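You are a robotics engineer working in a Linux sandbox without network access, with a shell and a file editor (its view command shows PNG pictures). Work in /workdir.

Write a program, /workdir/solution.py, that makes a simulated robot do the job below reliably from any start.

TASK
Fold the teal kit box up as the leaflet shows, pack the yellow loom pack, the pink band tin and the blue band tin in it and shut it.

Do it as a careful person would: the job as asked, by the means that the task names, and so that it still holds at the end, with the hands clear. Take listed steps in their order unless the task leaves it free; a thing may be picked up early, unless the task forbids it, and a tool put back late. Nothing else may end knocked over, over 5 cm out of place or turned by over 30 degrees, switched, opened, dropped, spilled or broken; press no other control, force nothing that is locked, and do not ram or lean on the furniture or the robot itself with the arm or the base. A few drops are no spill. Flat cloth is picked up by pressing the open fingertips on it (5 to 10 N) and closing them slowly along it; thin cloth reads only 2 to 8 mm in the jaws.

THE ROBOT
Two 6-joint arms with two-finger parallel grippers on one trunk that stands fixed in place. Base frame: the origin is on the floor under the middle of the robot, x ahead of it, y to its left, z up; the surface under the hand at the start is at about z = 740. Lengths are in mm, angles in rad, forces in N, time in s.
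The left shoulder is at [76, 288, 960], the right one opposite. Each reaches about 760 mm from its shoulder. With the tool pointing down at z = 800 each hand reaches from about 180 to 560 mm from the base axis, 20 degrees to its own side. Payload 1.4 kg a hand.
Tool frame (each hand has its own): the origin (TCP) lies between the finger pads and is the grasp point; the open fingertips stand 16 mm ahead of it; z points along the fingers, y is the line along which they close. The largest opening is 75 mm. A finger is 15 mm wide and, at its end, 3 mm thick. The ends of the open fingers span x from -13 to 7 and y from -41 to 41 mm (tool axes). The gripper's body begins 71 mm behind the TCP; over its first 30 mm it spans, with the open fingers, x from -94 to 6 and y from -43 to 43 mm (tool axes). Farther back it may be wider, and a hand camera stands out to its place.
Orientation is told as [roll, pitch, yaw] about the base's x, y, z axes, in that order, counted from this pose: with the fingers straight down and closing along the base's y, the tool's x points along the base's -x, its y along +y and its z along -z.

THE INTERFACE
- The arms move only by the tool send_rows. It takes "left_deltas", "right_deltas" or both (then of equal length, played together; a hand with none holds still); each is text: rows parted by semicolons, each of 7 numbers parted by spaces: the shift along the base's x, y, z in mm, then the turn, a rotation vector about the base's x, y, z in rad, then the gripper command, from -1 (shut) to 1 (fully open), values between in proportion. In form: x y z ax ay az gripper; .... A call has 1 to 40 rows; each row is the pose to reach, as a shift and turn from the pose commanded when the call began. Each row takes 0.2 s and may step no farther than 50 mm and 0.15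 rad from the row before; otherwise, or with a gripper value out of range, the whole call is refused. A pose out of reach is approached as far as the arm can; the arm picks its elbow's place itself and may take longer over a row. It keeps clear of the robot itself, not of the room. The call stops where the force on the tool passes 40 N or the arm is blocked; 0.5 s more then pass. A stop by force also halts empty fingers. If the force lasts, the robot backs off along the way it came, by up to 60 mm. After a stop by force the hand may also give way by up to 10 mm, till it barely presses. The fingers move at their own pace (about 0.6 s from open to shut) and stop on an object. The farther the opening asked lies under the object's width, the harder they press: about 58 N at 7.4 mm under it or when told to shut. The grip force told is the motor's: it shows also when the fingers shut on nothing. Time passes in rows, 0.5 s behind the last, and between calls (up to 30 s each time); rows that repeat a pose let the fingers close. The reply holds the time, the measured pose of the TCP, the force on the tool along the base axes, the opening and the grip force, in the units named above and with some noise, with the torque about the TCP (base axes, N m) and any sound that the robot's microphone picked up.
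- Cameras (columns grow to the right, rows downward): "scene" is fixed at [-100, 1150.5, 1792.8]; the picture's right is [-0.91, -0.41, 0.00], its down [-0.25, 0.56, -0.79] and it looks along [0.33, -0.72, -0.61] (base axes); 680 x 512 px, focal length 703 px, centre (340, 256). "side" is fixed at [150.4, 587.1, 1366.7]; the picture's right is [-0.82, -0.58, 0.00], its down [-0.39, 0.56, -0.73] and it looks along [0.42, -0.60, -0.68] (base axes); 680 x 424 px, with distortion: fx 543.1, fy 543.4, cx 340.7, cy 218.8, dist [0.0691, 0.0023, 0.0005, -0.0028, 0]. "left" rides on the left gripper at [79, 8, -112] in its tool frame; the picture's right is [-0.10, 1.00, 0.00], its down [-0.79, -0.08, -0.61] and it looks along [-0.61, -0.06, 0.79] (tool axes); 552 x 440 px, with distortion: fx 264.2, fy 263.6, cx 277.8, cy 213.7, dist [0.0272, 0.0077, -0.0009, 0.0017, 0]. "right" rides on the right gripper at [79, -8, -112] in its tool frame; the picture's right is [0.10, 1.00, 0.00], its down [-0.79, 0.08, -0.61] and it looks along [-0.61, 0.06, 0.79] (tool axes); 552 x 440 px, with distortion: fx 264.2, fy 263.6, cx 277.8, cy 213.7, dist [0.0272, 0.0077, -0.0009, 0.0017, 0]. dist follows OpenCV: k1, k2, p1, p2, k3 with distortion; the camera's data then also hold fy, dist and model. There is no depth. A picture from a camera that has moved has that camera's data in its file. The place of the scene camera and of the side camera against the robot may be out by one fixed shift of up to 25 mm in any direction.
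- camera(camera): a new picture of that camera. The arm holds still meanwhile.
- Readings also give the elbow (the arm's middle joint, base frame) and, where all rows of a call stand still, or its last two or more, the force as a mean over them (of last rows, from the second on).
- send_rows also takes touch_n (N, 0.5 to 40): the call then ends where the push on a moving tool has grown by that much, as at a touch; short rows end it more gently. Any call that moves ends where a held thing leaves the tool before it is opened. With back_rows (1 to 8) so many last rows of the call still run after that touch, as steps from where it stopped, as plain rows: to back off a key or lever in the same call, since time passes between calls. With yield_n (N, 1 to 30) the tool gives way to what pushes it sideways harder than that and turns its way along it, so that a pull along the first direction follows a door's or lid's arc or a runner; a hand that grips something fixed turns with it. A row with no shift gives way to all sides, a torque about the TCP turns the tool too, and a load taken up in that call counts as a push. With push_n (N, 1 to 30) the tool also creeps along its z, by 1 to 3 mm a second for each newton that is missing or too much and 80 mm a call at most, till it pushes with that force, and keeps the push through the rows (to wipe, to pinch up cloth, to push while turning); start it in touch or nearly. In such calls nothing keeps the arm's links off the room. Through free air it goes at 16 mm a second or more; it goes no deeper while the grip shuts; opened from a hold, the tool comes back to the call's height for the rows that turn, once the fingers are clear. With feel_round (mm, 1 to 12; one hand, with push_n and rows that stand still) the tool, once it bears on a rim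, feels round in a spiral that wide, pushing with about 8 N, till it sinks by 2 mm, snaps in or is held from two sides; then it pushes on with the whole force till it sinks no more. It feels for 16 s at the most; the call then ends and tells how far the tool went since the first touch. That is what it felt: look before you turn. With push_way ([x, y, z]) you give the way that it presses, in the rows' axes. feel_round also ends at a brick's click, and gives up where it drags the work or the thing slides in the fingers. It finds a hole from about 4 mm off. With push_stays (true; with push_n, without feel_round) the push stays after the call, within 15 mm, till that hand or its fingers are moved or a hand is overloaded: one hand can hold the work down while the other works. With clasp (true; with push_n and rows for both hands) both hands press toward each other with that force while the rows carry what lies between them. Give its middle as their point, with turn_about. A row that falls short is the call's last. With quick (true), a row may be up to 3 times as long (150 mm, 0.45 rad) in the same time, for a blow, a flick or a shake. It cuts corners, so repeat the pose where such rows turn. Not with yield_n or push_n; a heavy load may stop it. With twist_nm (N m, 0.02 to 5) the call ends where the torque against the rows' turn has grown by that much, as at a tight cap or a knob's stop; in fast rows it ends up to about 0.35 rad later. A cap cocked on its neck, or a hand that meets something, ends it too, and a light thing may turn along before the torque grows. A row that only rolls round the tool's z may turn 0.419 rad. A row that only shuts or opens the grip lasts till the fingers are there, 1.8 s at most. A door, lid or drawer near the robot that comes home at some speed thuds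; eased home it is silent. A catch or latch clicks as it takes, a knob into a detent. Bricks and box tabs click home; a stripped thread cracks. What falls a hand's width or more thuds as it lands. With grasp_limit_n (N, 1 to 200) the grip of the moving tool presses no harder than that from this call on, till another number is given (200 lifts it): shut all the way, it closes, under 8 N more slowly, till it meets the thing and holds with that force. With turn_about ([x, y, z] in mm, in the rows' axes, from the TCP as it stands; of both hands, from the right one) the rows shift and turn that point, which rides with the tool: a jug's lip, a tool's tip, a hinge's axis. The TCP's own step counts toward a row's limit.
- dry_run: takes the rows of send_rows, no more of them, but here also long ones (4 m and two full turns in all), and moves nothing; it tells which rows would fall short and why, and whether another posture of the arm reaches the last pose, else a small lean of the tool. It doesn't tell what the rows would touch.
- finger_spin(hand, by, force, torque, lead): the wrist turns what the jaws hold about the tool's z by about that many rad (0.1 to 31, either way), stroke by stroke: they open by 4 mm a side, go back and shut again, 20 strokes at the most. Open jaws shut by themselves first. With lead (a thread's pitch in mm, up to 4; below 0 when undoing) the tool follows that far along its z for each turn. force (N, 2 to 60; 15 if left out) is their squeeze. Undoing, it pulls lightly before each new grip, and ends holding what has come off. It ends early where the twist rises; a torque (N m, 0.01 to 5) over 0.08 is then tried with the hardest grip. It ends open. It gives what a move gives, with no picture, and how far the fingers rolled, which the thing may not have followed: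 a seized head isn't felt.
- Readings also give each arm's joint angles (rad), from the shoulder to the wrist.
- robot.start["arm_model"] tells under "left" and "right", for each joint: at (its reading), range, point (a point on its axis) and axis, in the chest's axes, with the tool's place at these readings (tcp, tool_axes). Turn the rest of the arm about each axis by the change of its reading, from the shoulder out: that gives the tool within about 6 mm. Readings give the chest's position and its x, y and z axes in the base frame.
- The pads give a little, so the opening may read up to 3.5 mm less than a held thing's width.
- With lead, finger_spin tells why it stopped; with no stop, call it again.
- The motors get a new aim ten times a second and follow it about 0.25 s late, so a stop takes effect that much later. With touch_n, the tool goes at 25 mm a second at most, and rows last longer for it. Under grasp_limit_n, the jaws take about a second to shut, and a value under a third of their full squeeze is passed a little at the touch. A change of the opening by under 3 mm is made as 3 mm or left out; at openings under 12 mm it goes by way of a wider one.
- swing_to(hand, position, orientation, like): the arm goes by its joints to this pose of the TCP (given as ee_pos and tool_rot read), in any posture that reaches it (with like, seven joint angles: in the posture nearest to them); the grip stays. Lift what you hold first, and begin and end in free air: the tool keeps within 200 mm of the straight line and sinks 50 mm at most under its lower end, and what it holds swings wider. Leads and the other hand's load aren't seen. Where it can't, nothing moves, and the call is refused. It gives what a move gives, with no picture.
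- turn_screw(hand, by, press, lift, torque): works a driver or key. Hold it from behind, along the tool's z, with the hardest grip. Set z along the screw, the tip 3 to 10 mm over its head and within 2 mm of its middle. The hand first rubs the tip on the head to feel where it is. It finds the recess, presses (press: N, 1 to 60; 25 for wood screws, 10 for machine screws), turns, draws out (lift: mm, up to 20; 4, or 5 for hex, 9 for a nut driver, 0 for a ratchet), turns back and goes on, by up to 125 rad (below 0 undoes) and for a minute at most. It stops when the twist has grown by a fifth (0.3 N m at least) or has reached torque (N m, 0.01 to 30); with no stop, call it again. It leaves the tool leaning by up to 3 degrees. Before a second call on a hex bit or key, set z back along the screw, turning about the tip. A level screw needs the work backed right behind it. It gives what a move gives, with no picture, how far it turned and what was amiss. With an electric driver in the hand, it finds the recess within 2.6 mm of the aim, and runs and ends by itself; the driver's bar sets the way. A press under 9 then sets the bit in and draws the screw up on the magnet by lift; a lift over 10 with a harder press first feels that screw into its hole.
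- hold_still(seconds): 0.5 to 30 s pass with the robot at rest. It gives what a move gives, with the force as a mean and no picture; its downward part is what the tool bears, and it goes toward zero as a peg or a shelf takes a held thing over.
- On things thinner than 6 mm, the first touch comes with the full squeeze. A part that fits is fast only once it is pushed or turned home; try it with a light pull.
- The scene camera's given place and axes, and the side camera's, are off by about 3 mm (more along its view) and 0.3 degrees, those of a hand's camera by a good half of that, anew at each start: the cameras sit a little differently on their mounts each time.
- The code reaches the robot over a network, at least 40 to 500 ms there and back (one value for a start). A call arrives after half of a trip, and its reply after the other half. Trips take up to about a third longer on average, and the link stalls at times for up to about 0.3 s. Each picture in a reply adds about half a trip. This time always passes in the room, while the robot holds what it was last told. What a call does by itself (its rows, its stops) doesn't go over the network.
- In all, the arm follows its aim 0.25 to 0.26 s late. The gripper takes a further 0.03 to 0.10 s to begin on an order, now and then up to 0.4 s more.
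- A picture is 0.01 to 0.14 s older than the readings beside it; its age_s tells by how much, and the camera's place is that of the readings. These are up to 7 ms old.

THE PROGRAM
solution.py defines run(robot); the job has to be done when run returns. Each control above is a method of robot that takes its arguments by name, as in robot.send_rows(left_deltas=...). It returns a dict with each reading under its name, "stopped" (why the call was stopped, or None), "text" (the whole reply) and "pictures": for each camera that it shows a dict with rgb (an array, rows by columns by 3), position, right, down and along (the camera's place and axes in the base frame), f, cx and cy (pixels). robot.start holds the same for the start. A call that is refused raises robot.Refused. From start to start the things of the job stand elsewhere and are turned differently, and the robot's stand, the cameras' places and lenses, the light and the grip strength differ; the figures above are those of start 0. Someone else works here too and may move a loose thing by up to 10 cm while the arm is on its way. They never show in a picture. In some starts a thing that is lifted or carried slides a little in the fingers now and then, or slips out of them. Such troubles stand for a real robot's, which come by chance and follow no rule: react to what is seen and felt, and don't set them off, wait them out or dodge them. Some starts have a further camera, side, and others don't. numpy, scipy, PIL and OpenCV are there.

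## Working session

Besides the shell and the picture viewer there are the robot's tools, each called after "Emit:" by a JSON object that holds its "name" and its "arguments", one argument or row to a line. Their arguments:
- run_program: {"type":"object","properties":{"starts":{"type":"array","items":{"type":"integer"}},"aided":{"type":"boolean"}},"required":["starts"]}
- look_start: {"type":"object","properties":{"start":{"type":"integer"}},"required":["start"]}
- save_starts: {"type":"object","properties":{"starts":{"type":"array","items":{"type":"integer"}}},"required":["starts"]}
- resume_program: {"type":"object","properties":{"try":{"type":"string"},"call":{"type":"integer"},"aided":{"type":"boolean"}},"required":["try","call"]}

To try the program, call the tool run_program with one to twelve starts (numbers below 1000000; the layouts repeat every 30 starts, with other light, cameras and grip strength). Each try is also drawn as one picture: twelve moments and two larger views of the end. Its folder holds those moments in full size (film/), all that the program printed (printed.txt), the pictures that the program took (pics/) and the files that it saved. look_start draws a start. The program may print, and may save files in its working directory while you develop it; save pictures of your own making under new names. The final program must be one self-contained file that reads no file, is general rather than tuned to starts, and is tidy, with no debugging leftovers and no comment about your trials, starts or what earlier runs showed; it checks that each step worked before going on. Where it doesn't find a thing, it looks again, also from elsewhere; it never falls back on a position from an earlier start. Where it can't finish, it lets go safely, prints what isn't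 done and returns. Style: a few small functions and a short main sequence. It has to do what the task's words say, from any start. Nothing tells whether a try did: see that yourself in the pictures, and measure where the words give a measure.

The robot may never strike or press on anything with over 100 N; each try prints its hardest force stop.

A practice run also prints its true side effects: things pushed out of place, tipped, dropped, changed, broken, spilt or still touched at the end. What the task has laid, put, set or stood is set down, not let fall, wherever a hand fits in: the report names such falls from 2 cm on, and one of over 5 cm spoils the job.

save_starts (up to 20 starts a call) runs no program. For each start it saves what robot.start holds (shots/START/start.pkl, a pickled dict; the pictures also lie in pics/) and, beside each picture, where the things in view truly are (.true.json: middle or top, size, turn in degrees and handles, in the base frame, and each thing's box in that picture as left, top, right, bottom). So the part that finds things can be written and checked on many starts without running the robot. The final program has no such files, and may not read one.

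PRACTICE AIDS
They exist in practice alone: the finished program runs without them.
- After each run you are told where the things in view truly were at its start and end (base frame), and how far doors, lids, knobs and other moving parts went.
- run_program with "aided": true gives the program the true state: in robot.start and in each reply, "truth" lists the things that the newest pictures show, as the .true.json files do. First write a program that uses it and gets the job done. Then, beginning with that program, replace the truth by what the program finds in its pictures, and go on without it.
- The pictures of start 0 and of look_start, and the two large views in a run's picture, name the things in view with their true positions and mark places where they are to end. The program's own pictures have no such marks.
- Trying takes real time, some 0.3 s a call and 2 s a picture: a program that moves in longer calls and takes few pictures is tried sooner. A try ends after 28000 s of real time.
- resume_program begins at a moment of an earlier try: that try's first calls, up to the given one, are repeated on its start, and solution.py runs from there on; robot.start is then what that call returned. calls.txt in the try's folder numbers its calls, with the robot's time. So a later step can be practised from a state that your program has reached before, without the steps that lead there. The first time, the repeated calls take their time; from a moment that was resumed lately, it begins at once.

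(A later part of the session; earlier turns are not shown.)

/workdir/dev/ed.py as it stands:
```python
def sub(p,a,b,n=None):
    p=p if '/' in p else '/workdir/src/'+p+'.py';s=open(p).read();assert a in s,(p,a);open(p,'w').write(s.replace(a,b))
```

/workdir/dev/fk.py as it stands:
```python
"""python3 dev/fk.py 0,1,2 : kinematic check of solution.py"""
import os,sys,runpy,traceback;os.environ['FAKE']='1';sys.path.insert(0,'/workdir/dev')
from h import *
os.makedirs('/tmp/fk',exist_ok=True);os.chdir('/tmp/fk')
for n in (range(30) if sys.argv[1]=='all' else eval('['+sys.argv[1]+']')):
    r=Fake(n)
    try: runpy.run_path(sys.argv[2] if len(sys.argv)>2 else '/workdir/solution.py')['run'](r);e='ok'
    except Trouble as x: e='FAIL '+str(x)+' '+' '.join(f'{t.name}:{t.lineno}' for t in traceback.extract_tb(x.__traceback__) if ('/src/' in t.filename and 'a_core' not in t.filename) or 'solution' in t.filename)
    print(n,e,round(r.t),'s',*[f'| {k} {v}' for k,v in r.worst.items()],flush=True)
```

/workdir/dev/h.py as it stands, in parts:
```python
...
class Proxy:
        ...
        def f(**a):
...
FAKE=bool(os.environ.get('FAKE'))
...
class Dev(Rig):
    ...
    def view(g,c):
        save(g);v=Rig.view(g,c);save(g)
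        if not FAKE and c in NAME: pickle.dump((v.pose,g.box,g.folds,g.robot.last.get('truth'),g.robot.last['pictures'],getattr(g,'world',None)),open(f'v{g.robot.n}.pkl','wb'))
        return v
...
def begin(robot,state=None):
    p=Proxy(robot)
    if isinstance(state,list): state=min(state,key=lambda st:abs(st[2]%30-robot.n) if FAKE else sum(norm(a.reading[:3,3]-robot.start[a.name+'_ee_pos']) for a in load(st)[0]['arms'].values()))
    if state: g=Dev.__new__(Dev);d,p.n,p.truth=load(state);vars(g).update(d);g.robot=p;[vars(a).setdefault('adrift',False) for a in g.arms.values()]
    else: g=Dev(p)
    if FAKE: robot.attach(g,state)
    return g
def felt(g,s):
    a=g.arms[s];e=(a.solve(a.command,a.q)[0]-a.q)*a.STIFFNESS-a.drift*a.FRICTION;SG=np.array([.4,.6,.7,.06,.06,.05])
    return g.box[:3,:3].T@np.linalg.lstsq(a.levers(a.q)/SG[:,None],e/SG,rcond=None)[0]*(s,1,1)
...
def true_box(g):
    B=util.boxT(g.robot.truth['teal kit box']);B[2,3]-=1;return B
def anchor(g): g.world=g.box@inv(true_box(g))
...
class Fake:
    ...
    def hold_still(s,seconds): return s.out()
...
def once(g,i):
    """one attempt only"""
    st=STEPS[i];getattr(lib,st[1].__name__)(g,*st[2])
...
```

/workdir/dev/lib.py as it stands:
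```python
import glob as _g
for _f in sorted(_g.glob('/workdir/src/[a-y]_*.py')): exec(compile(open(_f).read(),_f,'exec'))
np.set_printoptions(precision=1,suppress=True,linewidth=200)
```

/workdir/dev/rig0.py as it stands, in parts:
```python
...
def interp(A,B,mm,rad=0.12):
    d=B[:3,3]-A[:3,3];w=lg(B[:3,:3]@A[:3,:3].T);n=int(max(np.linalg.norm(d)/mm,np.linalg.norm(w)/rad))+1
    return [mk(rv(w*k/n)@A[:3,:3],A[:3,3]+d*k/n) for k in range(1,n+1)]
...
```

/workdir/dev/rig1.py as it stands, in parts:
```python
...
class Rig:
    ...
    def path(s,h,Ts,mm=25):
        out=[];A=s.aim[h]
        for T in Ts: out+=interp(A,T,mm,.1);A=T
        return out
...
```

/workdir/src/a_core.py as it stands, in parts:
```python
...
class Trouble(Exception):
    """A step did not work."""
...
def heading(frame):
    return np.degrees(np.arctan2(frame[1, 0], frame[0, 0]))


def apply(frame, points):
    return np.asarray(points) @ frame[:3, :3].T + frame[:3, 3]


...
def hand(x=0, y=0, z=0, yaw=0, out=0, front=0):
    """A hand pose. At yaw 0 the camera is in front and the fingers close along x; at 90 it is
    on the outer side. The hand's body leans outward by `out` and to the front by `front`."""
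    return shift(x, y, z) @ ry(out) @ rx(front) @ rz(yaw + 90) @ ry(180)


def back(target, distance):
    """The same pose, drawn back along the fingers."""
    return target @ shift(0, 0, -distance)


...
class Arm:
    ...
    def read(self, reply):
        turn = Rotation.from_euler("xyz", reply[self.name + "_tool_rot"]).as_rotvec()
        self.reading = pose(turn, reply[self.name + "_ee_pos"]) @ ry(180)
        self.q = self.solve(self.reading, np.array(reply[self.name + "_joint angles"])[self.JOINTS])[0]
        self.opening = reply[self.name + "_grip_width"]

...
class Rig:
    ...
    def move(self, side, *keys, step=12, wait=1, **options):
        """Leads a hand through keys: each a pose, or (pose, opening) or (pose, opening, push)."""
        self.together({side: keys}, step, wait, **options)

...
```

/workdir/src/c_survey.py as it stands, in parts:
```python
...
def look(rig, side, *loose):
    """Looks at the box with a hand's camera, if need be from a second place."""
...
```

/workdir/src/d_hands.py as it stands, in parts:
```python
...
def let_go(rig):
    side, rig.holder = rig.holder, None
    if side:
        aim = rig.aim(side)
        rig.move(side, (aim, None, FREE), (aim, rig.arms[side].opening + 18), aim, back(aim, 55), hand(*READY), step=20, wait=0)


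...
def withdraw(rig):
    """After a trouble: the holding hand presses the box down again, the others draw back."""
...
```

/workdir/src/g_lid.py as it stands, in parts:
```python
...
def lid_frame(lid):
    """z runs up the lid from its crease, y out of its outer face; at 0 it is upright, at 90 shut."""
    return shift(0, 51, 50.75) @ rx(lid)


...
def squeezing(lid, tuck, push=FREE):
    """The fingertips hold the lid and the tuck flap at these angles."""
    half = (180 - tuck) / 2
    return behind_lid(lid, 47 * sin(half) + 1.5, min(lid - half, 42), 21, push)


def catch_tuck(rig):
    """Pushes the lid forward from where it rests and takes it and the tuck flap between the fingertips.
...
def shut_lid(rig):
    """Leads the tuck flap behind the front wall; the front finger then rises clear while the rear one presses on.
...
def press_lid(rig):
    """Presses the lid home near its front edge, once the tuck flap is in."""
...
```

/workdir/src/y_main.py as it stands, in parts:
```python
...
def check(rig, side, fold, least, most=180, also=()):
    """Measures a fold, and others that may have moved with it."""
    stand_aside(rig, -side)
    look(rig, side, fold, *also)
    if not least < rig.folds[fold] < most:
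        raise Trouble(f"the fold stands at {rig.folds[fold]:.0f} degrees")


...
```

```bash
cd /workdir && sed -n '540,590p' runs/161_start420/calls.txt | grep -v dry_run | tr '\n' ';'; echo; for s in 425 426 427 429 431; do echo == $s; sed -n '/#13/,$p' runs/162_start$s/log.txt | cut -c1-175 | sed 's/ bw=9[0-9]//; s/ fw=[0-9]*//; s/ [lr]\(be\|fe\|iw\|ow\|wt\|lw\)=[0-9]*//g; s/tilt 0//' | grep -v let_go | grep -A1 "shut_lid:98\|shut_lid:101" | grep -v "^--" | sed -n '1,4p'; done; grep -h -B1 -A3 "Trying\|   at" runs/162_start42[0579]/log.txt | cut -c1-260
```

```text
540 683.3 s camera;542 687.8 s send_rows;544 689.9 s send_rows;546 691.9 s send_rows;548 692.8 s send_rows;550 696.8 s send_rows;552 699.0 s send_rows;553 699.1 s camera;555 701.4 s send_rows;557 705.5 s send_rows;559 709.7 s send_rows;561 711.3 s send_rows;563 713.0 s send_rows;565 714.6 s send_rows;567 716.2 s send_rows;569 717.0 s send_rows;571 722.4 s send_rows;573 724.1 s send_rows;575 725.2 s send_rows;577 726.2 s send_rows;579 727.2 s send_rows;581 730.9 s send_rows;583 733.3 s send_rows;585 735.0 s send_rows;587 738.6 s send_rows;588 739.4 s swing_to;589 739.5 s camera;
== 425
[634] shut_lid:98 r aim [ 32.   -2.8 113.6] at [ 35.4 -21.8 100.4] F [ 0.7  1.  -1. ] w 18.5
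[635] box [3. 1. 0.] -1  l=54 tf=129
[639] shut_lid:101 r aim [ 32.  -20.3  92.7] at [ 38.5 -29.2  80.4] F [ 0.   0.9 -1.5] w 18.2
[640] box [ 8. 12.  0.] -3  l=69 tf=116
== 426
[598] shut_lid:98 r aim [ 32.   -2.8 113.6] at [ 36.5 -20.6 100.8] F [ 0.4  1.1 -1.6] w 18.2
[599] box [ 2. -1.  0.] -1  l=53 tf=133
[603] shut_lid:101 r aim [ 32.  -20.3  92.7] at [ 38.4 -30.4  79.7] F [ 0.4  0.4 -1.2] w 18.2
[604] box [5. 6. 0.] -3  l=69 tf=128
== 427
[581] shut_lid:98 r aim [ 32.   -2.8 113.6] at [ 36.4 -23.   99.7] F [ 0.7  1.1 -1.1] w 18.9
[582] box [ 2. -2.  0.] -2  l=54 tf=129
[586] shut_lid:101 r aim [ 32.  -20.3  92.7] at [ 39.1 -30.5  79.4] F [ 0.1  0.8 -1.4] w 18.9
[587] box [6. 8. 0.] -4  l=69 tf=119
== 429
[605] shut_lid:98 r aim [ 32.   -2.8 113.6] at [ 35.6 -20.1 101. ] F [ 1.   0.6 -1.1] w 18.5
[606] box [1. 1. 0.] -1  l=53 tf=132
[610] shut_lid:101 r aim [ 32.  -20.3  92.7] at [ 38.1 -28.8  82. ] F [-0.4  1.  -2.4] w 18.5
[611] box [ 6. 11.  0.] -5  l=66 tf=124
== 431
[554] shut_lid:98 r aim [ 32.   -2.8 113.6] at [ 35.8 -23.8  99.5] F [ 0.7  1.3 -1.1] w 19.4
[555] box [ 3. -0.  0.] -1  l=54 tf=129
[559] shut_lid:101 r aim [ 32.  -20.3  92.7] at [ 38.4 -30.6  79.4] F [-0.3  0.6 -1.9] w 19.3
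[560] box [ 7. 10.  0.] -3  l=70 tf=117
yell 0.96 pink 0.71 blue 0.62    ! 76 stopped in row 12 (left hand): the force on the tool passed its limit at 40 N (the readings are from after the stop); the commanded pose is now the measured one
Trying to draw it clear of the goods: stopped in row 12 (left hand): the force on the tool passed its limit at 40 N (the readings are from after the stop); the commanded pose is now the measured one
   at free_blank:72 drag:51
agreeing 331 {} [96] box [ 0. -0.  0.] 0 tilt 0 
yell 0.97 pink 0.71 blue 0.65 agreeing 361 {} [125] box [ 0. -0.  0.] 0 tilt 0 
agreeing 354 {} [142] box [ 1. -0.  0.] 0 tilt 0 
--
   ! 314 stopped in row 3 (left hand): the force on the tool passed its limit at 40 N (the readings are from after the stop); the commanded pose is now the measured one
Trying to fold and lock the right side: stopped in row 3 (left hand): the force on the tool passed its limit at 40 N (the readings are from after the stop); the commanded pose is now the measured one
   at make_side:56 raise_front_wall:127
agreeing 268 {'row': 0} [334] box [ 2. -2.  0.] 0 tilt 0 bw=91 fw=15 lbe=-22 lfe=34 llw=36
agreeing 214 {} [364] box [-1. -2.  0.] 0 tilt 0 bw=89 fw=89 lbe=-22 lfe=34 llw=36
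[364] > fold_back_ear 1
--
   ! 212 stopped in row 4 (right hand): the force on the tool passed its limit at 40 N (the readings are from after the stop); the commanded pose is now the measured one
Trying to fold and lock the right side: stopped in row 4 (right hand): the force on the tool passed its limit at 40 N (the readings are from after the stop); the commanded pose is now the measured one
   at make_side:56 raise_front_wall:129 clamp:89
agreeing 205 {'row': 0} [232] box [0. 0. 0.] 0 tilt 0 bw=86 fw=48 lbe=-22 lfe=34 llw=37
agreeing 165 {} [251] box [ 1. -1.  0.] 1 tilt 0 fw=45 lfe=33 llw=37 rbe=-21
agreeing 212 {} [273] box [ 1. -1.  0.] 1 tilt 0 bw=85 fw=89 lbe=-21 lfe=34 llw=37
--
[481] > take pink band tin
pink 0.81 Trying to pack the pink band tin: the pink band tin is not between the fingers
   at pack:96 take:118
agreeing 378 {} [511] box [1. 1. 0.] 0 tilt 0 bw=89 fw=89 l=-44 lbe=89 lfe=89 liw=86 llw=94 low=90 lwt=94 rlw=94 tf=72
agreeing 261 {} [522] box [3. 1. 0.] 0 tilt 0 bw=89 fw=89 l=-44 lwt=94 rbe=89 rfe=89 riw=88 rlw=94 row=89 rwt=92 tf=72
[522] > take pink band tin
--
[434] > take pink band tin
pink 0.74 Trying to pack the pink band tin: a finger came down on the pink band tin
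   at pack:96 take:114
agreeing 382 {} [458] box [ 1. -2.  0.] -1 tilt 0 bw=89 fw=90 l=-44 lbe=89 lfe=89 liw=84 llw=95 low=90 lwt=95 rlw=95 tf=72
agreeing 274 {} [469] box [ 2. -1.  0.] -1 tilt 0 bw=89 fw=90 l=-44 llw=95 rbe=89 rfe=89 riw=85 rlw=95 row=90 rwt=94 tf=72
[469] > take pink band tin
--
agreeing 252 {'llw': 12} [367] box [1. 1. 0.] 0 tilt 0 bw=90 fw=90 lwt=95 rbe=89 rfe=89 riw=85 row=90 rwt=94
Trying to fold the lid's left wing: the fold stands at 12 degrees
   at fold_wing:80 check:10
agreeing 346 {} [378] box [-1. -0.  0.] 0 tilt 0 bw=90 fw=90 lbe=89 lfe=89 liw=84 llw=8 low=90 lwt=95
agreeing 285 {} [391] box [1. 1. 0.] 0 tilt 0 lfe=89 liw=84 llw=8 low=90 lwt=95 rfe=89 riw=85 rwt=94
[405] > crease_wing -1
```

```bash
cd /workdir && cat > dev/lidx.py <<'E'
import sys;sys.path.insert(0,'/workdir/dev')
from h import *
lib.DEBUG=not FAKE
STATES=[(162,664,420),(162,614,425),(162,534,431)]
def st(g,msg):
    if FAKE: return
    v=g.view('scene');A=g.robot.A;T=inv(g.box)@g.world@true_box(g);t=(inv(T)@g.tip(RIGHT))[:3,3];l=A.get('l',0)
    c=apply(lid_frame(l),(0,0,99.6))
    OUT.append(f"{msg}: l={l:.0f} tf={A.get('tf',0):.0f} box {T[0,3]:.0f},{T[1,3]:.0f},{heading(T):.0f} depth {norm((t-c)[1:]):.1f} tip {g.tip(RIGHT)[1:3,3]} F {felt(g,RIGHT)[1:]} w {g.arms[RIGHT].opening:.0f}")
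OUT=[]
def driver(f):
    @main
    def run(robot):
        g=begin(robot,STATES)
        try: f(g)
        finally: OPT['end']='\n'.join(OUT);print(OPT['end'])
    return run
E
grep -n "> shut_lid" runs/162_start4{25,31}/log.txt
cat > solution.py <<'E'
import sys;sys.path.insert(0,'/workdir/dev')
from lidx import *
@driver
def run(rig):
    rest, down = rig.folds["lid"], np.array([0, 0, -1.0])
    lid = catch_tuck(rig);st(rig,'caught')
    force = np.interp(rest, (0, 50), (2.8, 1.5))
    rig.move(RIGHT, squeezing(lid, 135, force * (down + (0, -0.25, 0))), wait=0);st(rig,'eased')
    aim=rig.aim(LEFT);rig.holder=None
    rig.move(LEFT, (aim, None, FREE),wait=0);st(rig,'unpressed')
    rig.move(LEFT, (aim, 19), aim,wait=0);st(rig,'opened')
    rig.move(LEFT,back(aim, 55), hand(*READY), step=20, wait=0);st(rig,'gone')
    for lid in np.arange(54, 88, 2.5):
        rig.move(RIGHT, squeezing(lid, 135, force * down), step=8);st(rig,f'{lid}')
        if rig.tip(RIGHT)[2, 3] < 73:
            break
E
python3 dev/fk.py 0 | tail -3
```

```text
runs/162_start425/log.txt:74:[614] > shut_lid
runs/162_start431/log.txt:65:[534] > shut_lid

0 ok 32 s
```

Emit:
{"name": "resume_program", "arguments": {
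  "try": "162_start420",
  "call": 664,
  "aided": true
}}

```text
start 420: the program ran to its end; ended at 827 s after 34 calls; force stops 2, the hardest at 40 N; side effects: kit box lid is still touched; kit box flap is still touched; picture: runs/163_start420/film.png
truly, at the start (base frame, mm): teal kit box middle [397.0, 58.0, 741.0], turned -69.0 degrees; yellow loom pack middle [430.0, -267.0, 759.0], turned -157.0 degrees; teal kit box inside top [401.0, 59.0, 742.0], turned -69.0 degrees; pink band tin middle [371.0, -130.0, 759.0], turned -157.0 degrees; blue band tin middle [401.0, -199.0, 759.0], turned -157.0 degrees; party goods board middle [401.0, -198.0, 745.0], turned -157.0 degrees; teal kit box left front ear middle [290.0, 129.0, 741.0], turned to 0.0 degrees (shut 90.0, open 0.0); teal kit box front wall middle [326.0, 31.0, 741.0], turned to 0.0 degrees (shut 90.0, open 0.0); teal kit box right front ear middle [365.0, -67.0, 741.0], turned to -0.1 degrees (shut 90.0, open 0.0); teal kit box left outer wall middle [357.0, 161.0, 741.0], turned to -0.0 degrees (shut 90.0, open 0.0); teal kit box right inner wall middle [456.0, -96.0, 741.0], turned to -0.0 degrees (shut 90.0, open 0.0); teal kit box left wall top middle [347.0, 187.0, 741.0], turned to 0.0 degrees (shut 90.0, open 0.0); teal kit box right wall top middle [446.0, -71.0, 741.0], turned to -0.0 degrees (shut 90.0, open 0.0); teal kit box left inner wall middle [338.0, 212.0, 741.0], turned to 0.0 degrees (shut 90.0, open 0.0); teal kit box right outer wall middle [437.0, -46.0, 741.0], turned to -0.1 degrees (shut 90.0, open 0.0); teal kit box left back ear middle [429.0, 183.0, 741.0], turned to 0.0 degrees (shut 90.0, open 0.0)
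truly, at the end (base frame, mm): teal kit box middle [406.0, 55.0, 741.0], turned -91.0 degrees; yellow loom pack middle [406.0, 52.0, 752.0], turned 179.0 degrees; teal kit box inside top [410.0, 55.0, 742.0], turned -91.0 degrees; pink band tin middle [402.0, 101.0, 751.0], turned -50.0 degrees; blue band tin middle [402.0, 9.0, 751.0], turned -37.0 degrees; teal kit box tuck flap middle [359.0, 56.0, 792.0], turned to 102.9 degrees (shut 90.0, open 0.0); teal kit box right lid wing middle [400.0, -21.0, 785.0], turned to 93.2 degrees (shut 90.0, open 0.0); teal kit box right wall top middle [404.0, -29.0, 791.0], turned to 91.5 degrees (shut 90.0, open 0.0); teal kit box right front ear middle [374.0, -28.0, 765.0], turned to 89.4 degrees (shut 90.0, open 0.0); teal kit box lid middle [407.0, 55.0, 802.0], turned to 75.8 degrees (shut 90.0, open 0.0); teal kit box front wall middle [354.0, 56.0, 766.0], turned to 89.5 degrees (shut 90.0, open 0.0); teal kit box right inner wall middle [404.0, -26.0, 767.0], turned to 87.7 degrees (shut 90.0, open 0.0); teal kit box right outer wall middle [404.0, -31.0, 766.0], turned to 89.5 degrees (shut 90.0, open 0.0); teal kit box right back ear middle [432.0, -29.0, 764.0], turned to 89.4 degrees (shut 90.0, open 0.0); teal kit box back wall middle [456.0, 54.0, 766.0], turned to 90.9 degrees (shut 90.0, open 0.0); teal kit box left lid wing middle [403.0, 132.0, 785.0], turned to 92.3 degrees (shut 90.0, open 0.0)
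truly, parts that move: teal kit box left front ear turns from 90 (shut) to 0 (open) degrees: 0 at the start, 0 to 172 on the way, 89.4 at the end; teal kit box front wall turns from 90 (shut) to 0 (open) degrees: 0 at the start, 0 to 91.1 on the way, 89.5 at the end; teal kit box right front ear turns from 90 (shut) to 0 (open) degrees: -0.1 at the start, -0.1 to 172 on the way, 89.4 at the end; teal kit box left outer wall turns from 90 (shut) to 0 (open) degrees: -0 at the start, -0.1 to 90.5 on the way, 89.5 at the end; teal kit box right inner wall turns from 90 (shut) to 0 (open) degrees: -0 at the start, -0 to 104.8 on the way, 87.7 at the end; teal kit box left wall top turns from 90 (shut) to 0 (open) degrees: 0 at the start, -0.3 to 100.6 on the way, 94.9 at the end; teal kit box right wall top turns from 90 (shut) to 0 (open) degrees: -0 at the start, -0.3 to 100.5 on the way, 91.5 at the end; teal kit box left inner wall turns from 90 (shut) to 0 (open) degrees: 0 at the start, -0.3 to 104.2 on the way, 84.2 at the end
caught: l=56 tf=127 box 2,-0,-2 depth 11.3 tip [-24.4  99. ] F [ 2.3 -2.5] w 19
eased: l=56 tf=127 box 2,-0,-2 depth 10.8 tip [-24.6  99.4] F [ 1.5 -1.7] w 19
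unpressed: l=56 tf=125 box 1,1,-1 depth 10.7 tip [-23.2  99.4] F [ 1.1 -1.5] w 19
opened: l=56 tf=122 box 3,6,-4 depth 9.3 tip [-21.9  99.5] F [ 0.9 -1.3] w 19
gone: l=56 tf=121 box 3,6,-4 depth 9.3 tip [-21.7  99.6] F [ 0.9 -1.3] w 19
54.0: l=71 tf=108 box 6,12,-3 depth 5.6 tip [-29.9  78.7] F [ 0.8 -1.6] w 19
56.5: l=73 tf=104 box 6,12,-3 depth 5.5 tip [-31.1  75.4] F [ 1.2 -2.1] w 19
59.0: l=76 tf=103 box 6,13,-2 depth 4.3 tip [-32.9  71. ] F [ 0.5 -1. ] w 19
```

```bash
cd /workdir && cat > solution.py <<'E'
import sys;sys.path.insert(0,'/workdir/dev')
from lidx import *
@driver
def run(rig):
    rest, down = rig.folds["lid"], np.array([0, 0, -1.0])
    lid = catch_tuck(rig);st(rig,'caught')
    for tuck in (155,176,150,135):
        rig.move(RIGHT, squeezing(lid, tuck, None), step=6, wait=2);st(rig,f'tuck {tuck}')
    force = np.interp(rest, (0, 50), (2.8, 1.5))
    rig.move(RIGHT, squeezing(lid, 135, force * (down + (0, -0.25, 0))), wait=0);st(rig,'eased')
    let_go(rig);st(rig,'gone')
    for lid in np.arange(54, 88, 2.5):
        rig.move(RIGHT, squeezing(lid, 135, force * down), step=8);st(rig,f'{lid}')
        if rig.tip(RIGHT)[2, 3] < 73:
            break
E
python3 dev/fk.py 0 | tail -3
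```

```text
0 ok 37 s
```

Emit:
{"name": "resume_program", "arguments": {
  "try": "162_start420",
  "call": 664,
  "aided": true
}}

```text
start 420: the program ran to its end; ended at 835 s after 44 calls; force stops 0; side effects: kit box lid is still touched; kit box flap is still touched; picture: runs/164_start420/film.png
truly, at the start (base frame, mm): teal kit box middle [397.0, 58.0, 741.0], turned -69.0 degrees; yellow loom pack middle [430.0, -267.0, 759.0], turned -157.0 degrees; teal kit box inside top [401.0, 59.0, 742.0], turned -69.0 degrees; pink band tin middle [371.0, -130.0, 759.0], turned -157.0 degrees; blue band tin middle [401.0, -199.0, 759.0], turned -157.0 degrees; party goods board middle [401.0, -198.0, 745.0], turned -157.0 degrees; teal kit box left front ear middle [290.0, 129.0, 741.0], turned to 0.0 degrees (shut 90.0, open 0.0); teal kit box front wall middle [326.0, 31.0, 741.0], turned to 0.0 degrees (shut 90.0, open 0.0); teal kit box right front ear middle [365.0, -67.0, 741.0], turned to -0.1 degrees (shut 90.0, open 0.0); teal kit box left outer wall middle [357.0, 161.0, 741.0], turned to -0.0 degrees (shut 90.0, open 0.0); teal kit box right inner wall middle [456.0, -96.0, 741.0], turned to -0.0 degrees (shut 90.0, open 0.0); teal kit box left wall top middle [347.0, 187.0, 741.0], turned to 0.0 degrees (shut 90.0, open 0.0); teal kit box right wall top middle [446.0, -71.0, 741.0], turned to -0.0 degrees (shut 90.0, open 0.0); teal kit box left inner wall middle [338.0, 212.0, 741.0], turned to 0.0 degrees (shut 90.0, open 0.0); teal kit box right outer wall middle [437.0, -46.0, 741.0], turned to -0.1 degrees (shut 90.0, open 0.0); teal kit box left back ear middle [429.0, 183.0, 741.0], turned to 0.0 degrees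 (shut 90.0, open 0.0)
truly, at the end (base frame, mm): teal kit box middle [397.0, 58.0, 741.0], turned -91.0 degrees; yellow loom pack middle [398.0, 54.0, 752.0], turned 179.0 degrees; teal kit box inside top [401.0, 58.0, 742.0], turned -91.0 degrees; pink band tin middle [394.0, 103.0, 751.0], turned -49.0 degrees; blue band tin middle [394.0, 11.0, 751.0], turned -37.0 degrees; teal kit box right lid wing middle [391.0, -19.0, 785.0], turned to 93.2 degrees (shut 90.0, open 0.0); teal kit box tuck flap middle [361.0, 58.0, 794.0], turned to 133.1 degrees (shut 90.0, open 0.0); teal kit box right wall top middle [396.0, -26.0, 791.0], turned to 91.5 degrees (shut 90.0, open 0.0); teal kit box lid middle [398.0, 58.0, 802.0], turned to 75.5 degrees (shut 90.0, open 0.0); teal kit box front wall middle [346.0, 59.0, 766.0], turned to 89.4 degrees (shut 90.0, open 0.0); teal kit box right outer wall middle [396.0, -28.0, 766.0], turned to 89.5 degrees (shut 90.0, open 0.0); teal kit box back wall middle [447.0, 57.0, 766.0], turned to 91.5 degrees (shut 90.0, open 0.0); teal kit box left lid wing middle [393.0, 134.0, 785.0], turned to 93.5 degrees (shut 90.0, open 0.0); teal kit box left wall top middle [398.0, 142.0, 791.0], turned to 94.7 degrees (shut 90.0, open 0.0); teal kit box left front ear middle [369.0, 142.0, 765.0], turned to 89.4 degrees (shut 90.0, open 0.0); teal kit box left inner wall middle [398.0, 139.0, 766.0], turned to 84.5 degrees (shut 90.0, open 0.0)
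truly, parts that move: teal kit box left front ear turns from 90 (shut) to 0 (open) degrees: 0 at the start, 0 to 89.4 on the way, 89.4 at the end; teal kit box front wall turns from 90 (shut) to 0 (open) degrees: 0 at the start, 0 to 90.2 on the way, 89.4 at the end; teal kit box right front ear turns from 90 (shut) to 0 (open) degrees: -0.1 at the start, -0.1 to 89.4 on the way, 89.4 at the end; teal kit box left outer wall turns from 90 (shut) to 0 (open) degrees: -0 at the start, -0 to 89.5 on the way, 89.5 at the end; teal kit box right inner wall turns from 90 (shut) to 0 (open) degrees: -0 at the start, -0 to 87.7 on the way, 87.7 at the end; teal kit box left wall top turns from 90 (shut) to 0 (open) degrees: 0 at the start, 0 to 94.9 on the way, 94.7 at the end; teal kit box right wall top turns from 90 (shut) to 0 (open) degrees: -0 at the start, -0 to 91.5 on the way, 91.5 at the end; teal kit box left inner wall turns from 90 (shut) to 0 (open) degrees: 0 at the start, 0 to 84.5 on the way, 84.5 at the end
caught: l=56 tf=127 box 2,-0,-2 depth 11.7 tip [-24.2  98.7] F [ 2.  -2.2] w 20
tuck 155: l=55 tf=146 box -0,4,-1 depth 13.1 tip [-14.2 105.4] F [ 2.9 -5.7] w 11
tuck 176: l=44 tf=170 box -2,8,0 depth 12.6 tip [  0.1 115.1] F [ 2.8 -6.7] w 4
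tuck 150: l=50 tf=151 box -3,8,0 depth 15.4 tip [ -6.2 104.1] F [-0.1 -1.3] w 13
tuck 135: l=52 tf=136 box -2,8,0 depth 14.5 tip [-11.8  99.7] F [-0.1 -0.2] w 19
eased: l=52 tf=136 box -2,8,0 depth 14.2 tip [-12.4  99.8] F [-0.7  1. ] w 19
gone: l=52 tf=135 box -2,10,-2 depth 13.5 tip [-12.5  99.7] F [-0.6  0.8] w 19
54.0: l=70 tf=134 box 3,5,-2 depth 12.0 tip [-31.  76.] F [-0.8  0.8] w 19
56.5: l=72 tf=134 box 3,4,-2 depth 12.1 tip [-32.3  73. ] F [-0.6  0.2] w 19
59.0: l=76 tf=133 box 3,4,-2 depth 12.1 tip [-33.3  68.2] F [-1.6  1.7] w 19
```

```bash
cd /workdir && python3 - <<'E'
import sys;sys.path.insert(0,'dev')
from ed import sub
sub('g_lid','''        raise Trouble("the tuck flap stands edgewise between the fingers")
    return lid
''','''        raise Trouble("the tuck flap stands edgewise between the fingers")
    # Creased further than it is carried, the flap pushes less and stays between the fingertips.
    for tuck in (163, 135):
        rig.move(RIGHT, squeezing(lid, tuck, None), step=6, wait=2)
    return lid
''')
E
cat > solution.py <<'E'
import sys;sys.path.insert(0,'/workdir/dev')
from lidx import *
import h
_t=Dev.together
def tg(g,*a,**k):
    _t(g,*a,**k)
    f=sys._getframe(1)
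    while 'a_core' in f.f_code.co_filename: f=f.f_back
    if f.f_code.co_name in('shut_lid',) or f.f_code.co_name=='catch_tuck' and f.f_lineno>88: st(g,f'{f.f_lineno}')
Dev.together=tg
@driver
def run(rig):
    shut_lid(rig)
    check(rig,RIGHT,'lid',62);st(rig,'before press')
    OUT.append('heard '+str('click' in rig.heard[-12000:]));rig.heard=''
    press_lid(rig);st(rig,'pressed')
    OUT.append('heard '+str('click' in rig.heard))
    rig.robot.hold_still(seconds=20);st(rig,'later')
E
python3 dev/fk.py 0 | tail -3
```

```text
heard True
heard True
0 ok 53 s
```

Emit:
{"name": "resume_program", "arguments": {
  "try": "162_start420",
  "call": 664,
  "aided": true
}}

```text
start 420: the program ran to its end; ended at 876 s after 61 calls; force stops 0; side effects: none; picture: runs/165_start420/film.png
truly, at the start (base frame, mm): teal kit box middle [397.0, 58.0, 741.0], turned -69.0 degrees; yellow loom pack middle [430.0, -267.0, 759.0], turned -157.0 degrees; teal kit box inside top [401.0, 59.0, 742.0], turned -69.0 degrees; pink band tin middle [371.0, -130.0, 759.0], turned -157.0 degrees; blue band tin middle [401.0, -199.0, 759.0], turned -157.0 degrees; party goods board middle [401.0, -198.0, 745.0], turned -157.0 degrees; teal kit box left front ear middle [290.0, 129.0, 741.0], turned to 0.0 degrees (shut 90.0, open 0.0); teal kit box front wall middle [326.0, 31.0, 741.0], turned to 0.0 degrees (shut 90.0, open 0.0); teal kit box right front ear middle [365.0, -67.0, 741.0], turned to -0.1 degrees (shut 90.0, open 0.0); teal kit box left outer wall middle [357.0, 161.0, 741.0], turned to -0.0 degrees (shut 90.0, open 0.0); teal kit box right inner wall middle [456.0, -96.0, 741.0], turned to -0.0 degrees (shut 90.0, open 0.0); teal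 kit box left wall top middle [347.0, 187.0, 741.0], turned to 0.0 degrees (shut 90.0, open 0.0); teal kit box right wall top middle [446.0, -71.0, 741.0], turned to -0.0 degrees (shut 90.0, open 0.0); teal kit box left inner wall middle [338.0, 212.0, 741.0], turned to 0.0 degrees (shut 90.0, open 0.0); teal kit box right outer wall middle [437.0, -46.0, 741.0], turned to -0.1 degrees (shut 90.0, open 0.0); teal kit box left back ear middle [429.0, 183.0, 741.0], turned to 0.0 degrees (shut 90.0, open 0.0)
truly, at the end (base frame, mm): teal kit box middle [398.0, 60.0, 741.0], turned -92.0 degrees; yellow loom pack middle [399.0, 56.0, 752.0], turned 178.0 degrees; teal kit box inside top [402.0, 59.0, 742.0], turned -92.0 degrees; pink band tin middle [395.0, 105.0, 751.0], turned -51.0 degrees; blue band tin middle [394.0, 13.0, 751.0], turned -38.0 degrees; teal kit box lid middle [398.0, 60.0, 790.0], turned to 89.9 degrees (shut 90.0, open 0.0); teal kit box tuck flap middle [349.0, 61.0, 767.0], turned to 89.7 degrees (shut 90.0, open 0.0); teal kit box front wall middle [347.0, 62.0, 766.0], turned to 89.3 degrees (shut 90.0, open 0.0); teal kit box right wall top middle [394.0, -24.0, 791.0], turned to 91.5 degrees (shut 90.0, open 0.0); teal kit box right lid wing middle [393.0, -17.0, 772.0], turned to 93.2 degrees (shut 90.0, open 0.0); teal kit box right inner wall middle [395.0, -21.0, 767.0], turned to 87.7 degrees (shut 90.0, open 0.0); teal kit box right outer wall middle [394.0, -26.0, 766.0], turned to 89.5 degrees (shut 90.0, open 0.0); teal kit box left wall top middle [401.0, 143.0, 791.0], turned to 94.9 degrees (shut 90.0, open 0.0); teal kit box back wall middle [448.0, 57.0, 766.0], turned to 91.1 degrees (shut 90.0, open 0.0); teal kit box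 left lid wing middle [400.0, 136.0, 772.0], turned to 93.3 degrees (shut 90.0, open 0.0); teal kit box left inner wall middle [401.0, 140.0, 766.0], turned to 84.2 degrees (shut 90.0, open 0.0)
truly, parts that move: teal kit box left front ear turns from 90 (shut) to 0 (open) degrees: 0 at the start, 0 to 0 on the way, 0 at the end; teal kit box front wall turns from 90 (shut) to 0 (open) degrees: 0 at the start, 0 to 90.2 on the way, 89.3 at the end; teal kit box right front ear turns from 90 (shut) to 0 (open) degrees: -0.1 at the start, -0.1 to 89.4 on the way, 89.4 at the end; teal kit box left outer wall turns from 90 (shut) to 0 (open) degrees: -0 at the start, -0 to 89.5 on the way, 89.5 at the end; teal kit box right inner wall turns from 90 (shut) to 0 (open) degrees: -0 at the start, -0 to 87.7 on the way, 87.7 at the end; teal kit box left wall top turns from 90 (shut) to 0 (open) degrees: 0 at the start, 0 to 94.9 on the way, 94.9 at the end; teal kit box right wall top turns from 90 (shut) to 0 (open) degrees: -0 at the start, -0 to 91.5 on the way, 91.5 at the end; teal kit box left inner wall turns from 90 (shut) to 0 (open) degrees: 0 at the start, 0 to 84.2 on the way, 84.2 at the end
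91: l=45 tf=160 box -2,5,-1 depth 15.0 tip [ -4.9 110.1] F [ 1.9 -5.3] w 9
91: l=49 tf=140 box -2,5,-1 depth 17.0 tip [-10.3 102. ] F [ 0.  -0.9] w 20
101: l=48 tf=140 box -2,5,-1 depth 16.8 tip [-11.7 101.8] F [-0.4  0.1] w 20
104: l=65 tf=138 box 1,7,-3 depth 14.4 tip [-25.4  81.2] F [-1.3  0.3] w 20
104: l=68 tf=137 box 2,6,-3 depth 14.6 tip [-27.6  77.7] F [-0.6 -0.4] w 20
104: l=70 tf=137 box 3,6,-3 depth 13.8 tip [-29.5  74.1] F [-1.  -0.5] w 20
104: l=73 tf=137 box 3,5,-3 depth 13.3 tip [-31.7  70.9] F [ 0.2 -2. ] w 20
107: l=91 tf=92 box 2,4,-3 depth 9.9 tip [-39.1  55.3] F [ 0.5 -9.7] w 35
110: l=69 tf=102 box 1,5,-3 depth 22.6 tip [-37.1 108.4] F [ 0.1 -0.4] w 35
before press: l=69 tf=102 box -1,-0,0 depth 78.3 tip [-41.6 164.3] F [-0.1  0.2] w 0
heard False
pressed: l=90 tf=90 box -1,-0,0 depth 71.8 tip [-42.8 122.5] F [0.1 0.5] w 20
heard False
later: l=90 tf=90 box -1,-0,0 depth 71.8 tip [-42.8 122.5] F [0.1 0.5] w 20
```

```bash
cd /workdir && sed -i 's/for tuck in (163, 135):/for tuck in (153, 135):/' src/g_lid.py && grep -n "153" src/g_lid.py
```

```text
90:    for tuck in (153, 135):
```

Emit:
{"name": "resume_program", "arguments": {
  "try": "162_start420",
  "call": 664,
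  "aided": true
}}

```text
start 420: the program ran to its end; ended at 872 s after 56 calls; force stops 0; side effects: none; picture: runs/166_start420/film.png
truly, at the start (base frame, mm): teal kit box middle [397.0, 58.0, 741.0], turned -69.0 degrees; yellow loom pack middle [430.0, -267.0, 759.0], turned -157.0 degrees; teal kit box inside top [401.0, 59.0, 742.0], turned -69.0 degrees; pink band tin middle [371.0, -130.0, 759.0], turned -157.0 degrees; blue band tin middle [401.0, -199.0, 759.0], turned -157.0 degrees; party goods board middle [401.0, -198.0, 745.0], turned -157.0 degrees; teal kit box left front ear middle [290.0, 129.0, 741.0], turned to 0.0 degrees (shut 90.0, open 0.0); teal kit box front wall middle [326.0, 31.0, 741.0], turned to 0.0 degrees (shut 90.0, open 0.0); teal kit box right front ear middle [365.0, -67.0, 741.0], turned to -0.1 degrees (shut 90.0, open 0.0); teal kit box left outer wall middle [357.0, 161.0, 741.0], turned to -0.0 degrees (shut 90.0, open 0.0); teal kit box right inner wall middle [456.0, -96.0, 741.0], turned to -0.0 degrees (shut 90.0, open 0.0); teal kit box left wall top middle [347.0, 187.0, 741.0], turned to 0.0 degrees (shut 90.0, open 0.0); teal kit box right wall top middle [446.0, -71.0, 741.0], turned to -0.0 degrees (shut 90.0, open 0.0); teal kit box left inner wall middle [338.0, 212.0, 741.0], turned to 0.0 degrees (shut 90.0, open 0.0); teal kit box right outer wall middle [437.0, -46.0, 741.0], turned to -0.1 degrees (shut 90.0, open 0.0); teal kit box left back ear middle [429.0, 183.0, 741.0], turned to 0.0 degrees (shut 90.0, open 0.0)
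truly, at the end (base frame, mm): teal kit box middle [401.0, 58.0, 741.0], turned -92.0 degrees; yellow loom pack middle [401.0, 54.0, 752.0], turned 179.0 degrees; teal kit box inside top [405.0, 58.0, 742.0], turned -92.0 degrees; pink band tin middle [398.0, 103.0, 751.0], turned -50.0 degrees; blue band tin middle [398.0, 11.0, 751.0], turned -38.0 degrees; teal kit box lid middle [401.0, 58.0, 790.0], turned to 89.9 degrees (shut 90.0, open 0.0); teal kit box tuck flap middle [352.0, 59.0, 767.0], turned to 89.6 degrees (shut 90.0, open 0.0); teal kit box front wall middle [350.0, 60.0, 766.0], turned to 89.3 degrees (shut 90.0, open 0.0); teal kit box right wall top middle [398.0, -26.0, 791.0], turned to 91.5 degrees (shut 90.0, open 0.0); teal kit box right lid wing middle [397.0, -18.0, 772.0], turned to 93.2 degrees (shut 90.0, open 0.0); teal kit box right inner wall middle [399.0, -23.0, 767.0], turned to 87.7 degrees (shut 90.0, open 0.0); teal kit box right outer wall middle [398.0, -28.0, 766.0], turned to 89.5 degrees (shut 90.0, open 0.0); teal kit box left wall top middle [404.0, 142.0, 791.0], turned to 94.9 degrees (shut 90.0, open 0.0); teal kit box back wall middle [452.0, 56.0, 766.0], turned to 91.1 degrees (shut 90.0, open 0.0); teal kit box left lid wing middle [403.0, 134.0, 772.0], turned to 93.3 degrees (shut 90.0, open 0.0); teal kit box left inner wall middle [404.0, 139.0, 766.0], turned to 84.2 degrees (shut 90.0, open 0.0)
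truly, parts that move: teal kit box left front ear turns from 90 (shut) to 0 (open) degrees: 0 at the start, 0 to 0 on the way, 0 at the end; teal kit box front wall turns from 90 (shut) to 0 (open) degrees: 0 at the start, 0 to 90.2 on the way, 89.3 at the end; teal kit box right front ear turns from 90 (shut) to 0 (open) degrees: -0.1 at the start, -0.1 to 89.4 on the way, 89.4 at the end; teal kit box left outer wall turns from 90 (shut) to 0 (open) degrees: -0 at the start, -0 to 89.5 on the way, 89.5 at the end; teal kit box right inner wall turns from 90 (shut) to 0 (open) degrees: -0 at the start, -0 to 87.7 on the way, 87.7 at the end; teal kit box left wall top turns from 90 (shut) to 0 (open) degrees: 0 at the start, 0 to 94.9 on the way, 94.9 at the end; teal kit box right wall top turns from 90 (shut) to 0 (open) degrees: -0 at the start, -0 to 91.5 on the way, 91.5 at the end; teal kit box left inner wall turns from 90 (shut) to 0 (open) degrees: 0 at the start, 0 to 84.2 on the way, 84.2 at the end
91: l=56 tf=141 box 2,-0,-2 depth 14.2 tip [-19.  103.3] F [ 4.  -6.5] w 13
91: l=46 tf=134 box 1,-0,-2 depth 15.1 tip [-12.2 108.5] F [ 1.5 -5.1] w 20
101: l=46 tf=133 box 1,-0,-2 depth 14.3 tip [-14.8 107.5] F [ 1.2 -3.6] w 20
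104: l=68 tf=129 box 4,7,-3 depth 11.9 tip [-28.1  79.9] F [ 0.3 -1.2] w 20
104: l=69 tf=128 box 4,7,-3 depth 11.1 tip [-29.9  77.6] F [ 1.2 -2. ] w 20
104: l=72 tf=127 box 4,7,-3 depth 11.0 tip [-31.2  73.7] F [ 0.9 -1.4] w 20
104: l=74 tf=127 box 5,7,-3 depth 10.9 tip [-31.9  70.6] F [ 0.9 -1.5] w 20
107: l=91 tf=88 box 4,8,-3 depth 6.9 tip [-39.3  55. ] F [ 0.4 -9.6] w 34
110: l=91 tf=89 box 3,8,-3 depth 59.2 tip [-37.7 108.4] F [ 0.1 -0.4] w 34
before press: l=91 tf=89 box -1,-0,0 depth 115.5 tip [-45.3 164.8] F [0.1 0.1] w 0
heard False
pressed: l=90 tf=90 box -1,-0,0 depth 71.8 tip [-42.3 122.4] F [0.  0.3] w 20
heard False
later: l=90 tf=90 box -1,-0,0 depth 71.8 tip [-42.3 122.4] F [0.  0.3] w 20
```

```bash
cd /workdir && for f in runs/1[3-6]*/log.txt; do tail -1 $f | grep -o " l=[0-9]* .*tf=[0-9]*" | sed 's/ [a-z]*w[t]*=[0-9]*//g; s/ [lr][bf]e=[0-9]*//g'; done | sort | uniq -c; grep -n "def press_lid" -B16 src/g_lid.py | head -5
```

```text
      1  l=76 tf=103
      1  l=76 tf=133
      3  l=90 tf=90
     58  l=91 tf=88
      1  l=91 tf=89
      3  l=92 tf=88
97-    The push is steep, since the box is no longer held and would slide."""
98-    rest, down = rig.folds["lid"], np.array([0, 0, -1.0])
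99-    lid = catch_tuck(rig)
100-    force = np.interp(rest, (0, 50), (2.8, 1.5))
101-    rig.move(RIGHT, squeezing(lid, 135, force * (down + (0, -0.25, 0))), wait=0)
```

Emit:
{"name": "resume_program", "arguments": {
  "try": "162_start425",
  "call": 614,
  "aided": true
}}

```text
start 425: the program ran to its end; ended at 1000 s after 56 calls; force stops 1, the hardest at 40 N; side effects: none; picture: runs/167_start425/film.png
truly, at the start (base frame, mm): teal kit box middle [448.0, 177.0, 741.0], turned -79.0 degrees; yellow loom pack middle [628.0, -120.0, 758.0], turned -20.0 degrees; teal kit box inside top [452.0, 178.0, 742.0], turned -79.0 degrees; pink band tin middle [577.0, -261.0, 757.0], turned -20.0 degrees; blue band tin middle [602.0, -191.0, 757.0], turned -20.0 degrees; teal kit box front wall middle [374.0, 162.0, 741.0], turned to 0.0 degrees (shut 90.0, open 0.0); teal kit box left front ear middle [354.0, 265.0, 741.0], turned to -0.0 degrees (shut 90.0, open 0.0); teal kit box left outer wall middle [426.0, 285.0, 741.0], turned to -0.0 degrees (shut 90.0, open 0.0); teal kit box right front ear middle [396.0, 59.0, 741.0], turned to -0.0 degrees (shut 90.0, open 0.0); teal kit box left wall top middle [420.0, 312.0, 741.0], turned to -0.0 degrees (shut 90.0, open 0.0); teal kit box left inner wall middle [415.0, 338.0, 741.0], turned to -0.0 degrees (shut 90.0, open 0.0); teal kit box right outer wall middle [470.0, 68.0, 741.0], turned to -0.0 degrees (shut 90.0, open 0.0); teal kit box back wall middle [522.0, 192.0, 741.0], turned to -0.0 degrees (shut 90.0, open 0.0); teal kit box left back ear middle [500.0, 295.0, 741.0], turned to 0.0 degrees (shut 90.0, open 0.0); teal kit box right wall top middle [475.0, 41.0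, 741.0], turned to -0.0 degrees (shut 90.0, open 0.0); teal kit box right inner wall middle [481.0, 15.0, 741.0], turned to -0.0 degrees (shut 90.0, open 0.0)
truly, at the end (base frame, mm): teal kit box middle [395.0, 56.0, 741.0], turned -92.0 degrees; yellow loom pack middle [390.0, 57.0, 752.0], turned -1.0 degrees; teal kit box inside top [399.0, 56.0, 742.0], turned -92.0 degrees; pink band tin middle [393.0, 103.0, 751.0], turned 111.0 degrees; blue band tin middle [394.0, 10.0, 751.0], turned 69.0 degrees; teal kit box lid middle [395.0, 56.0, 789.0], turned to 91.1 degrees (shut 90.0, open 0.0); teal kit box front wall middle [343.0, 58.0, 766.0], turned to 89.4 degrees (shut 90.0, open 0.0); teal kit box tuck flap middle [345.0, 58.0, 765.0], turned to 88.4 degrees (shut 90.0, open 0.0); teal kit box right wall top middle [392.0, -28.0, 791.0], turned to 91.4 degrees (shut 90.0, open 0.0); teal kit box right lid wing middle [391.0, -20.0, 771.0], turned to 94.1 degrees (shut 90.0, open 0.0); teal kit box right front ear middle [362.0, -26.0, 765.0], turned to 89.4 degrees (shut 90.0, open 0.0); teal kit box right inner wall middle [392.0, -25.0, 767.0], turned to 87.7 degrees (shut 90.0, open 0.0); teal kit box right outer wall middle [392.0, -30.0, 766.0], turned to 89.5 degrees (shut 90.0, open 0.0); teal kit box left wall top middle [398.0, 140.0, 791.0], turned to 93.6 degrees (shut 90.0, open 0.0); teal kit box back wall middle [445.0, 54.0, 766.0], turned to 91.1 degrees (shut 90.0, open 0.0); teal kit box right back ear middle [420.0, -28.0, 764.0], turned to 89.4 degrees (shut 90.0, open 0.0)
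truly, parts that move: teal kit box front wall turns from 90 (shut) to 0 (open) degrees: 0 at the start, 0 to 93.5 on the way, 89.4 at the end; teal kit box left front ear turns from 90 (shut) to 0 (open) degrees: -0 at the start, -0 to 172 on the way, 89.4 at the end; teal kit box left outer wall turns from 90 (shut) to 0 (open) degrees: -0 at the start, -0 to 90.5 on the way, 89.5 at the end; teal kit box right front ear turns from 90 (shut) to 0 (open) degrees: -0 at the start, -0 to 172 on the way, 89.4 at the end; teal kit box left wall top turns from 90 (shut) to 0 (open) degrees: -0 at the start, -0 to 100.7 on the way, 93.6 at the end; teal kit box left inner wall turns from 90 (shut) to 0 (open) degrees: -0 at the start, -0 to 105.8 on the way, 85.5 at the end; teal kit box right outer wall turns from 90 (shut) to 0 (open) degrees: -0 at the start, -0 to 90.6 on the way, 89.5 at the end; teal kit box back wall turns from 90 (shut) to 0 (open) degrees: -0 at the start, -0 to 157.3 on the way, 91.1 at the end
91: l=53 tf=144 box 2,4,0 depth 11.0 tip [-15.  105.1] F [ 2.6 -5.1] w 12
91: l=54 tf=134 box 2,4,0 depth 12.8 tip [-16.5 100.1] F [ 0.5 -0.7] w 18
101: l=54 tf=134 box 2,4,0 depth 12.3 tip [-16.5 101. ] F [ 0.3 -0.4] w 18
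104: l=69 tf=129 box 8,11,-2 depth 9.6 tip [-27.2  78.1] F [-1.8  1. ] w 18
104: l=71 tf=128 box 8,11,-2 depth 9.9 tip [-27.7  74.6] F [-2.2  1.5] w 18
104: l=74 tf=128 box 8,11,-2 depth 9.4 tip [-29.4  70.8] F [-2.6  2. ] w 18
107: l=91 tf=88 box 8,10,-2 depth 6.6 tip [-36.4  54.4] F [ -0. -10.] w 34
110: l=90 tf=89 box 7,11,-2 depth 55.7 tip [-36.4 105.5] F [-0.6  1.5] w 34
before press: l=90 tf=89 box 1,3,0 depth 114.1 tip [-44.2 164. ] F [-0.1  0.5] w 0
heard False
pressed: l=91 tf=88 box 1,3,0 depth 74.4 tip [-43.2 123.2] F [ 0.1 -0.1] w 20
heard False
later: l=91 tf=88 box 1,3,0 depth 74.4 tip [-43.2 123.2] F [ 0.1 -0.1] w 20
```

```bash
cd /workdir && cat > solution.py <<'E'
import sys;sys.path.insert(0,'/workdir/dev')
from lidx import *
import h
_t=Dev.together
def tg(g,*a,**k):
    _t(g,*a,**k)
    f=sys._getframe(1)
    while 'a_core' in f.f_code.co_filename: f=f.f_back
    if f.f_code.co_name in('shut_lid','catch_tuck'): st(g,f'{f.f_lineno}')
Dev.together=tg
@main
def run(robot):
    g=begin(robot,(162,728,420))
    if not FAKE:
        for a in g.arms.values(): a.read(robot.start);a.told=a.opening;a.rest(a.reading);a.adrift=True;g.anchor(a.side)
    g.holder=None;g.folds.update(lid=49,tuck=71)
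    try:
        look(g,LEFT,'lid');withdraw(g)
        once(g,13)
    finally: OPT['end']='\n'.join(OUT);print(OPT['end'])
E
ls runs/162_start420/st72*; python3 dev/fk.py 0 | tail -3
```

```text
runs/162_start420/st72.pkl
runs/162_start420/st720.pkl
runs/162_start420/st722.pkl
runs/162_start420/st724.pkl
runs/162_start420/st726.pkl
runs/162_start420/st728.pkl

0 ok 60 s
```

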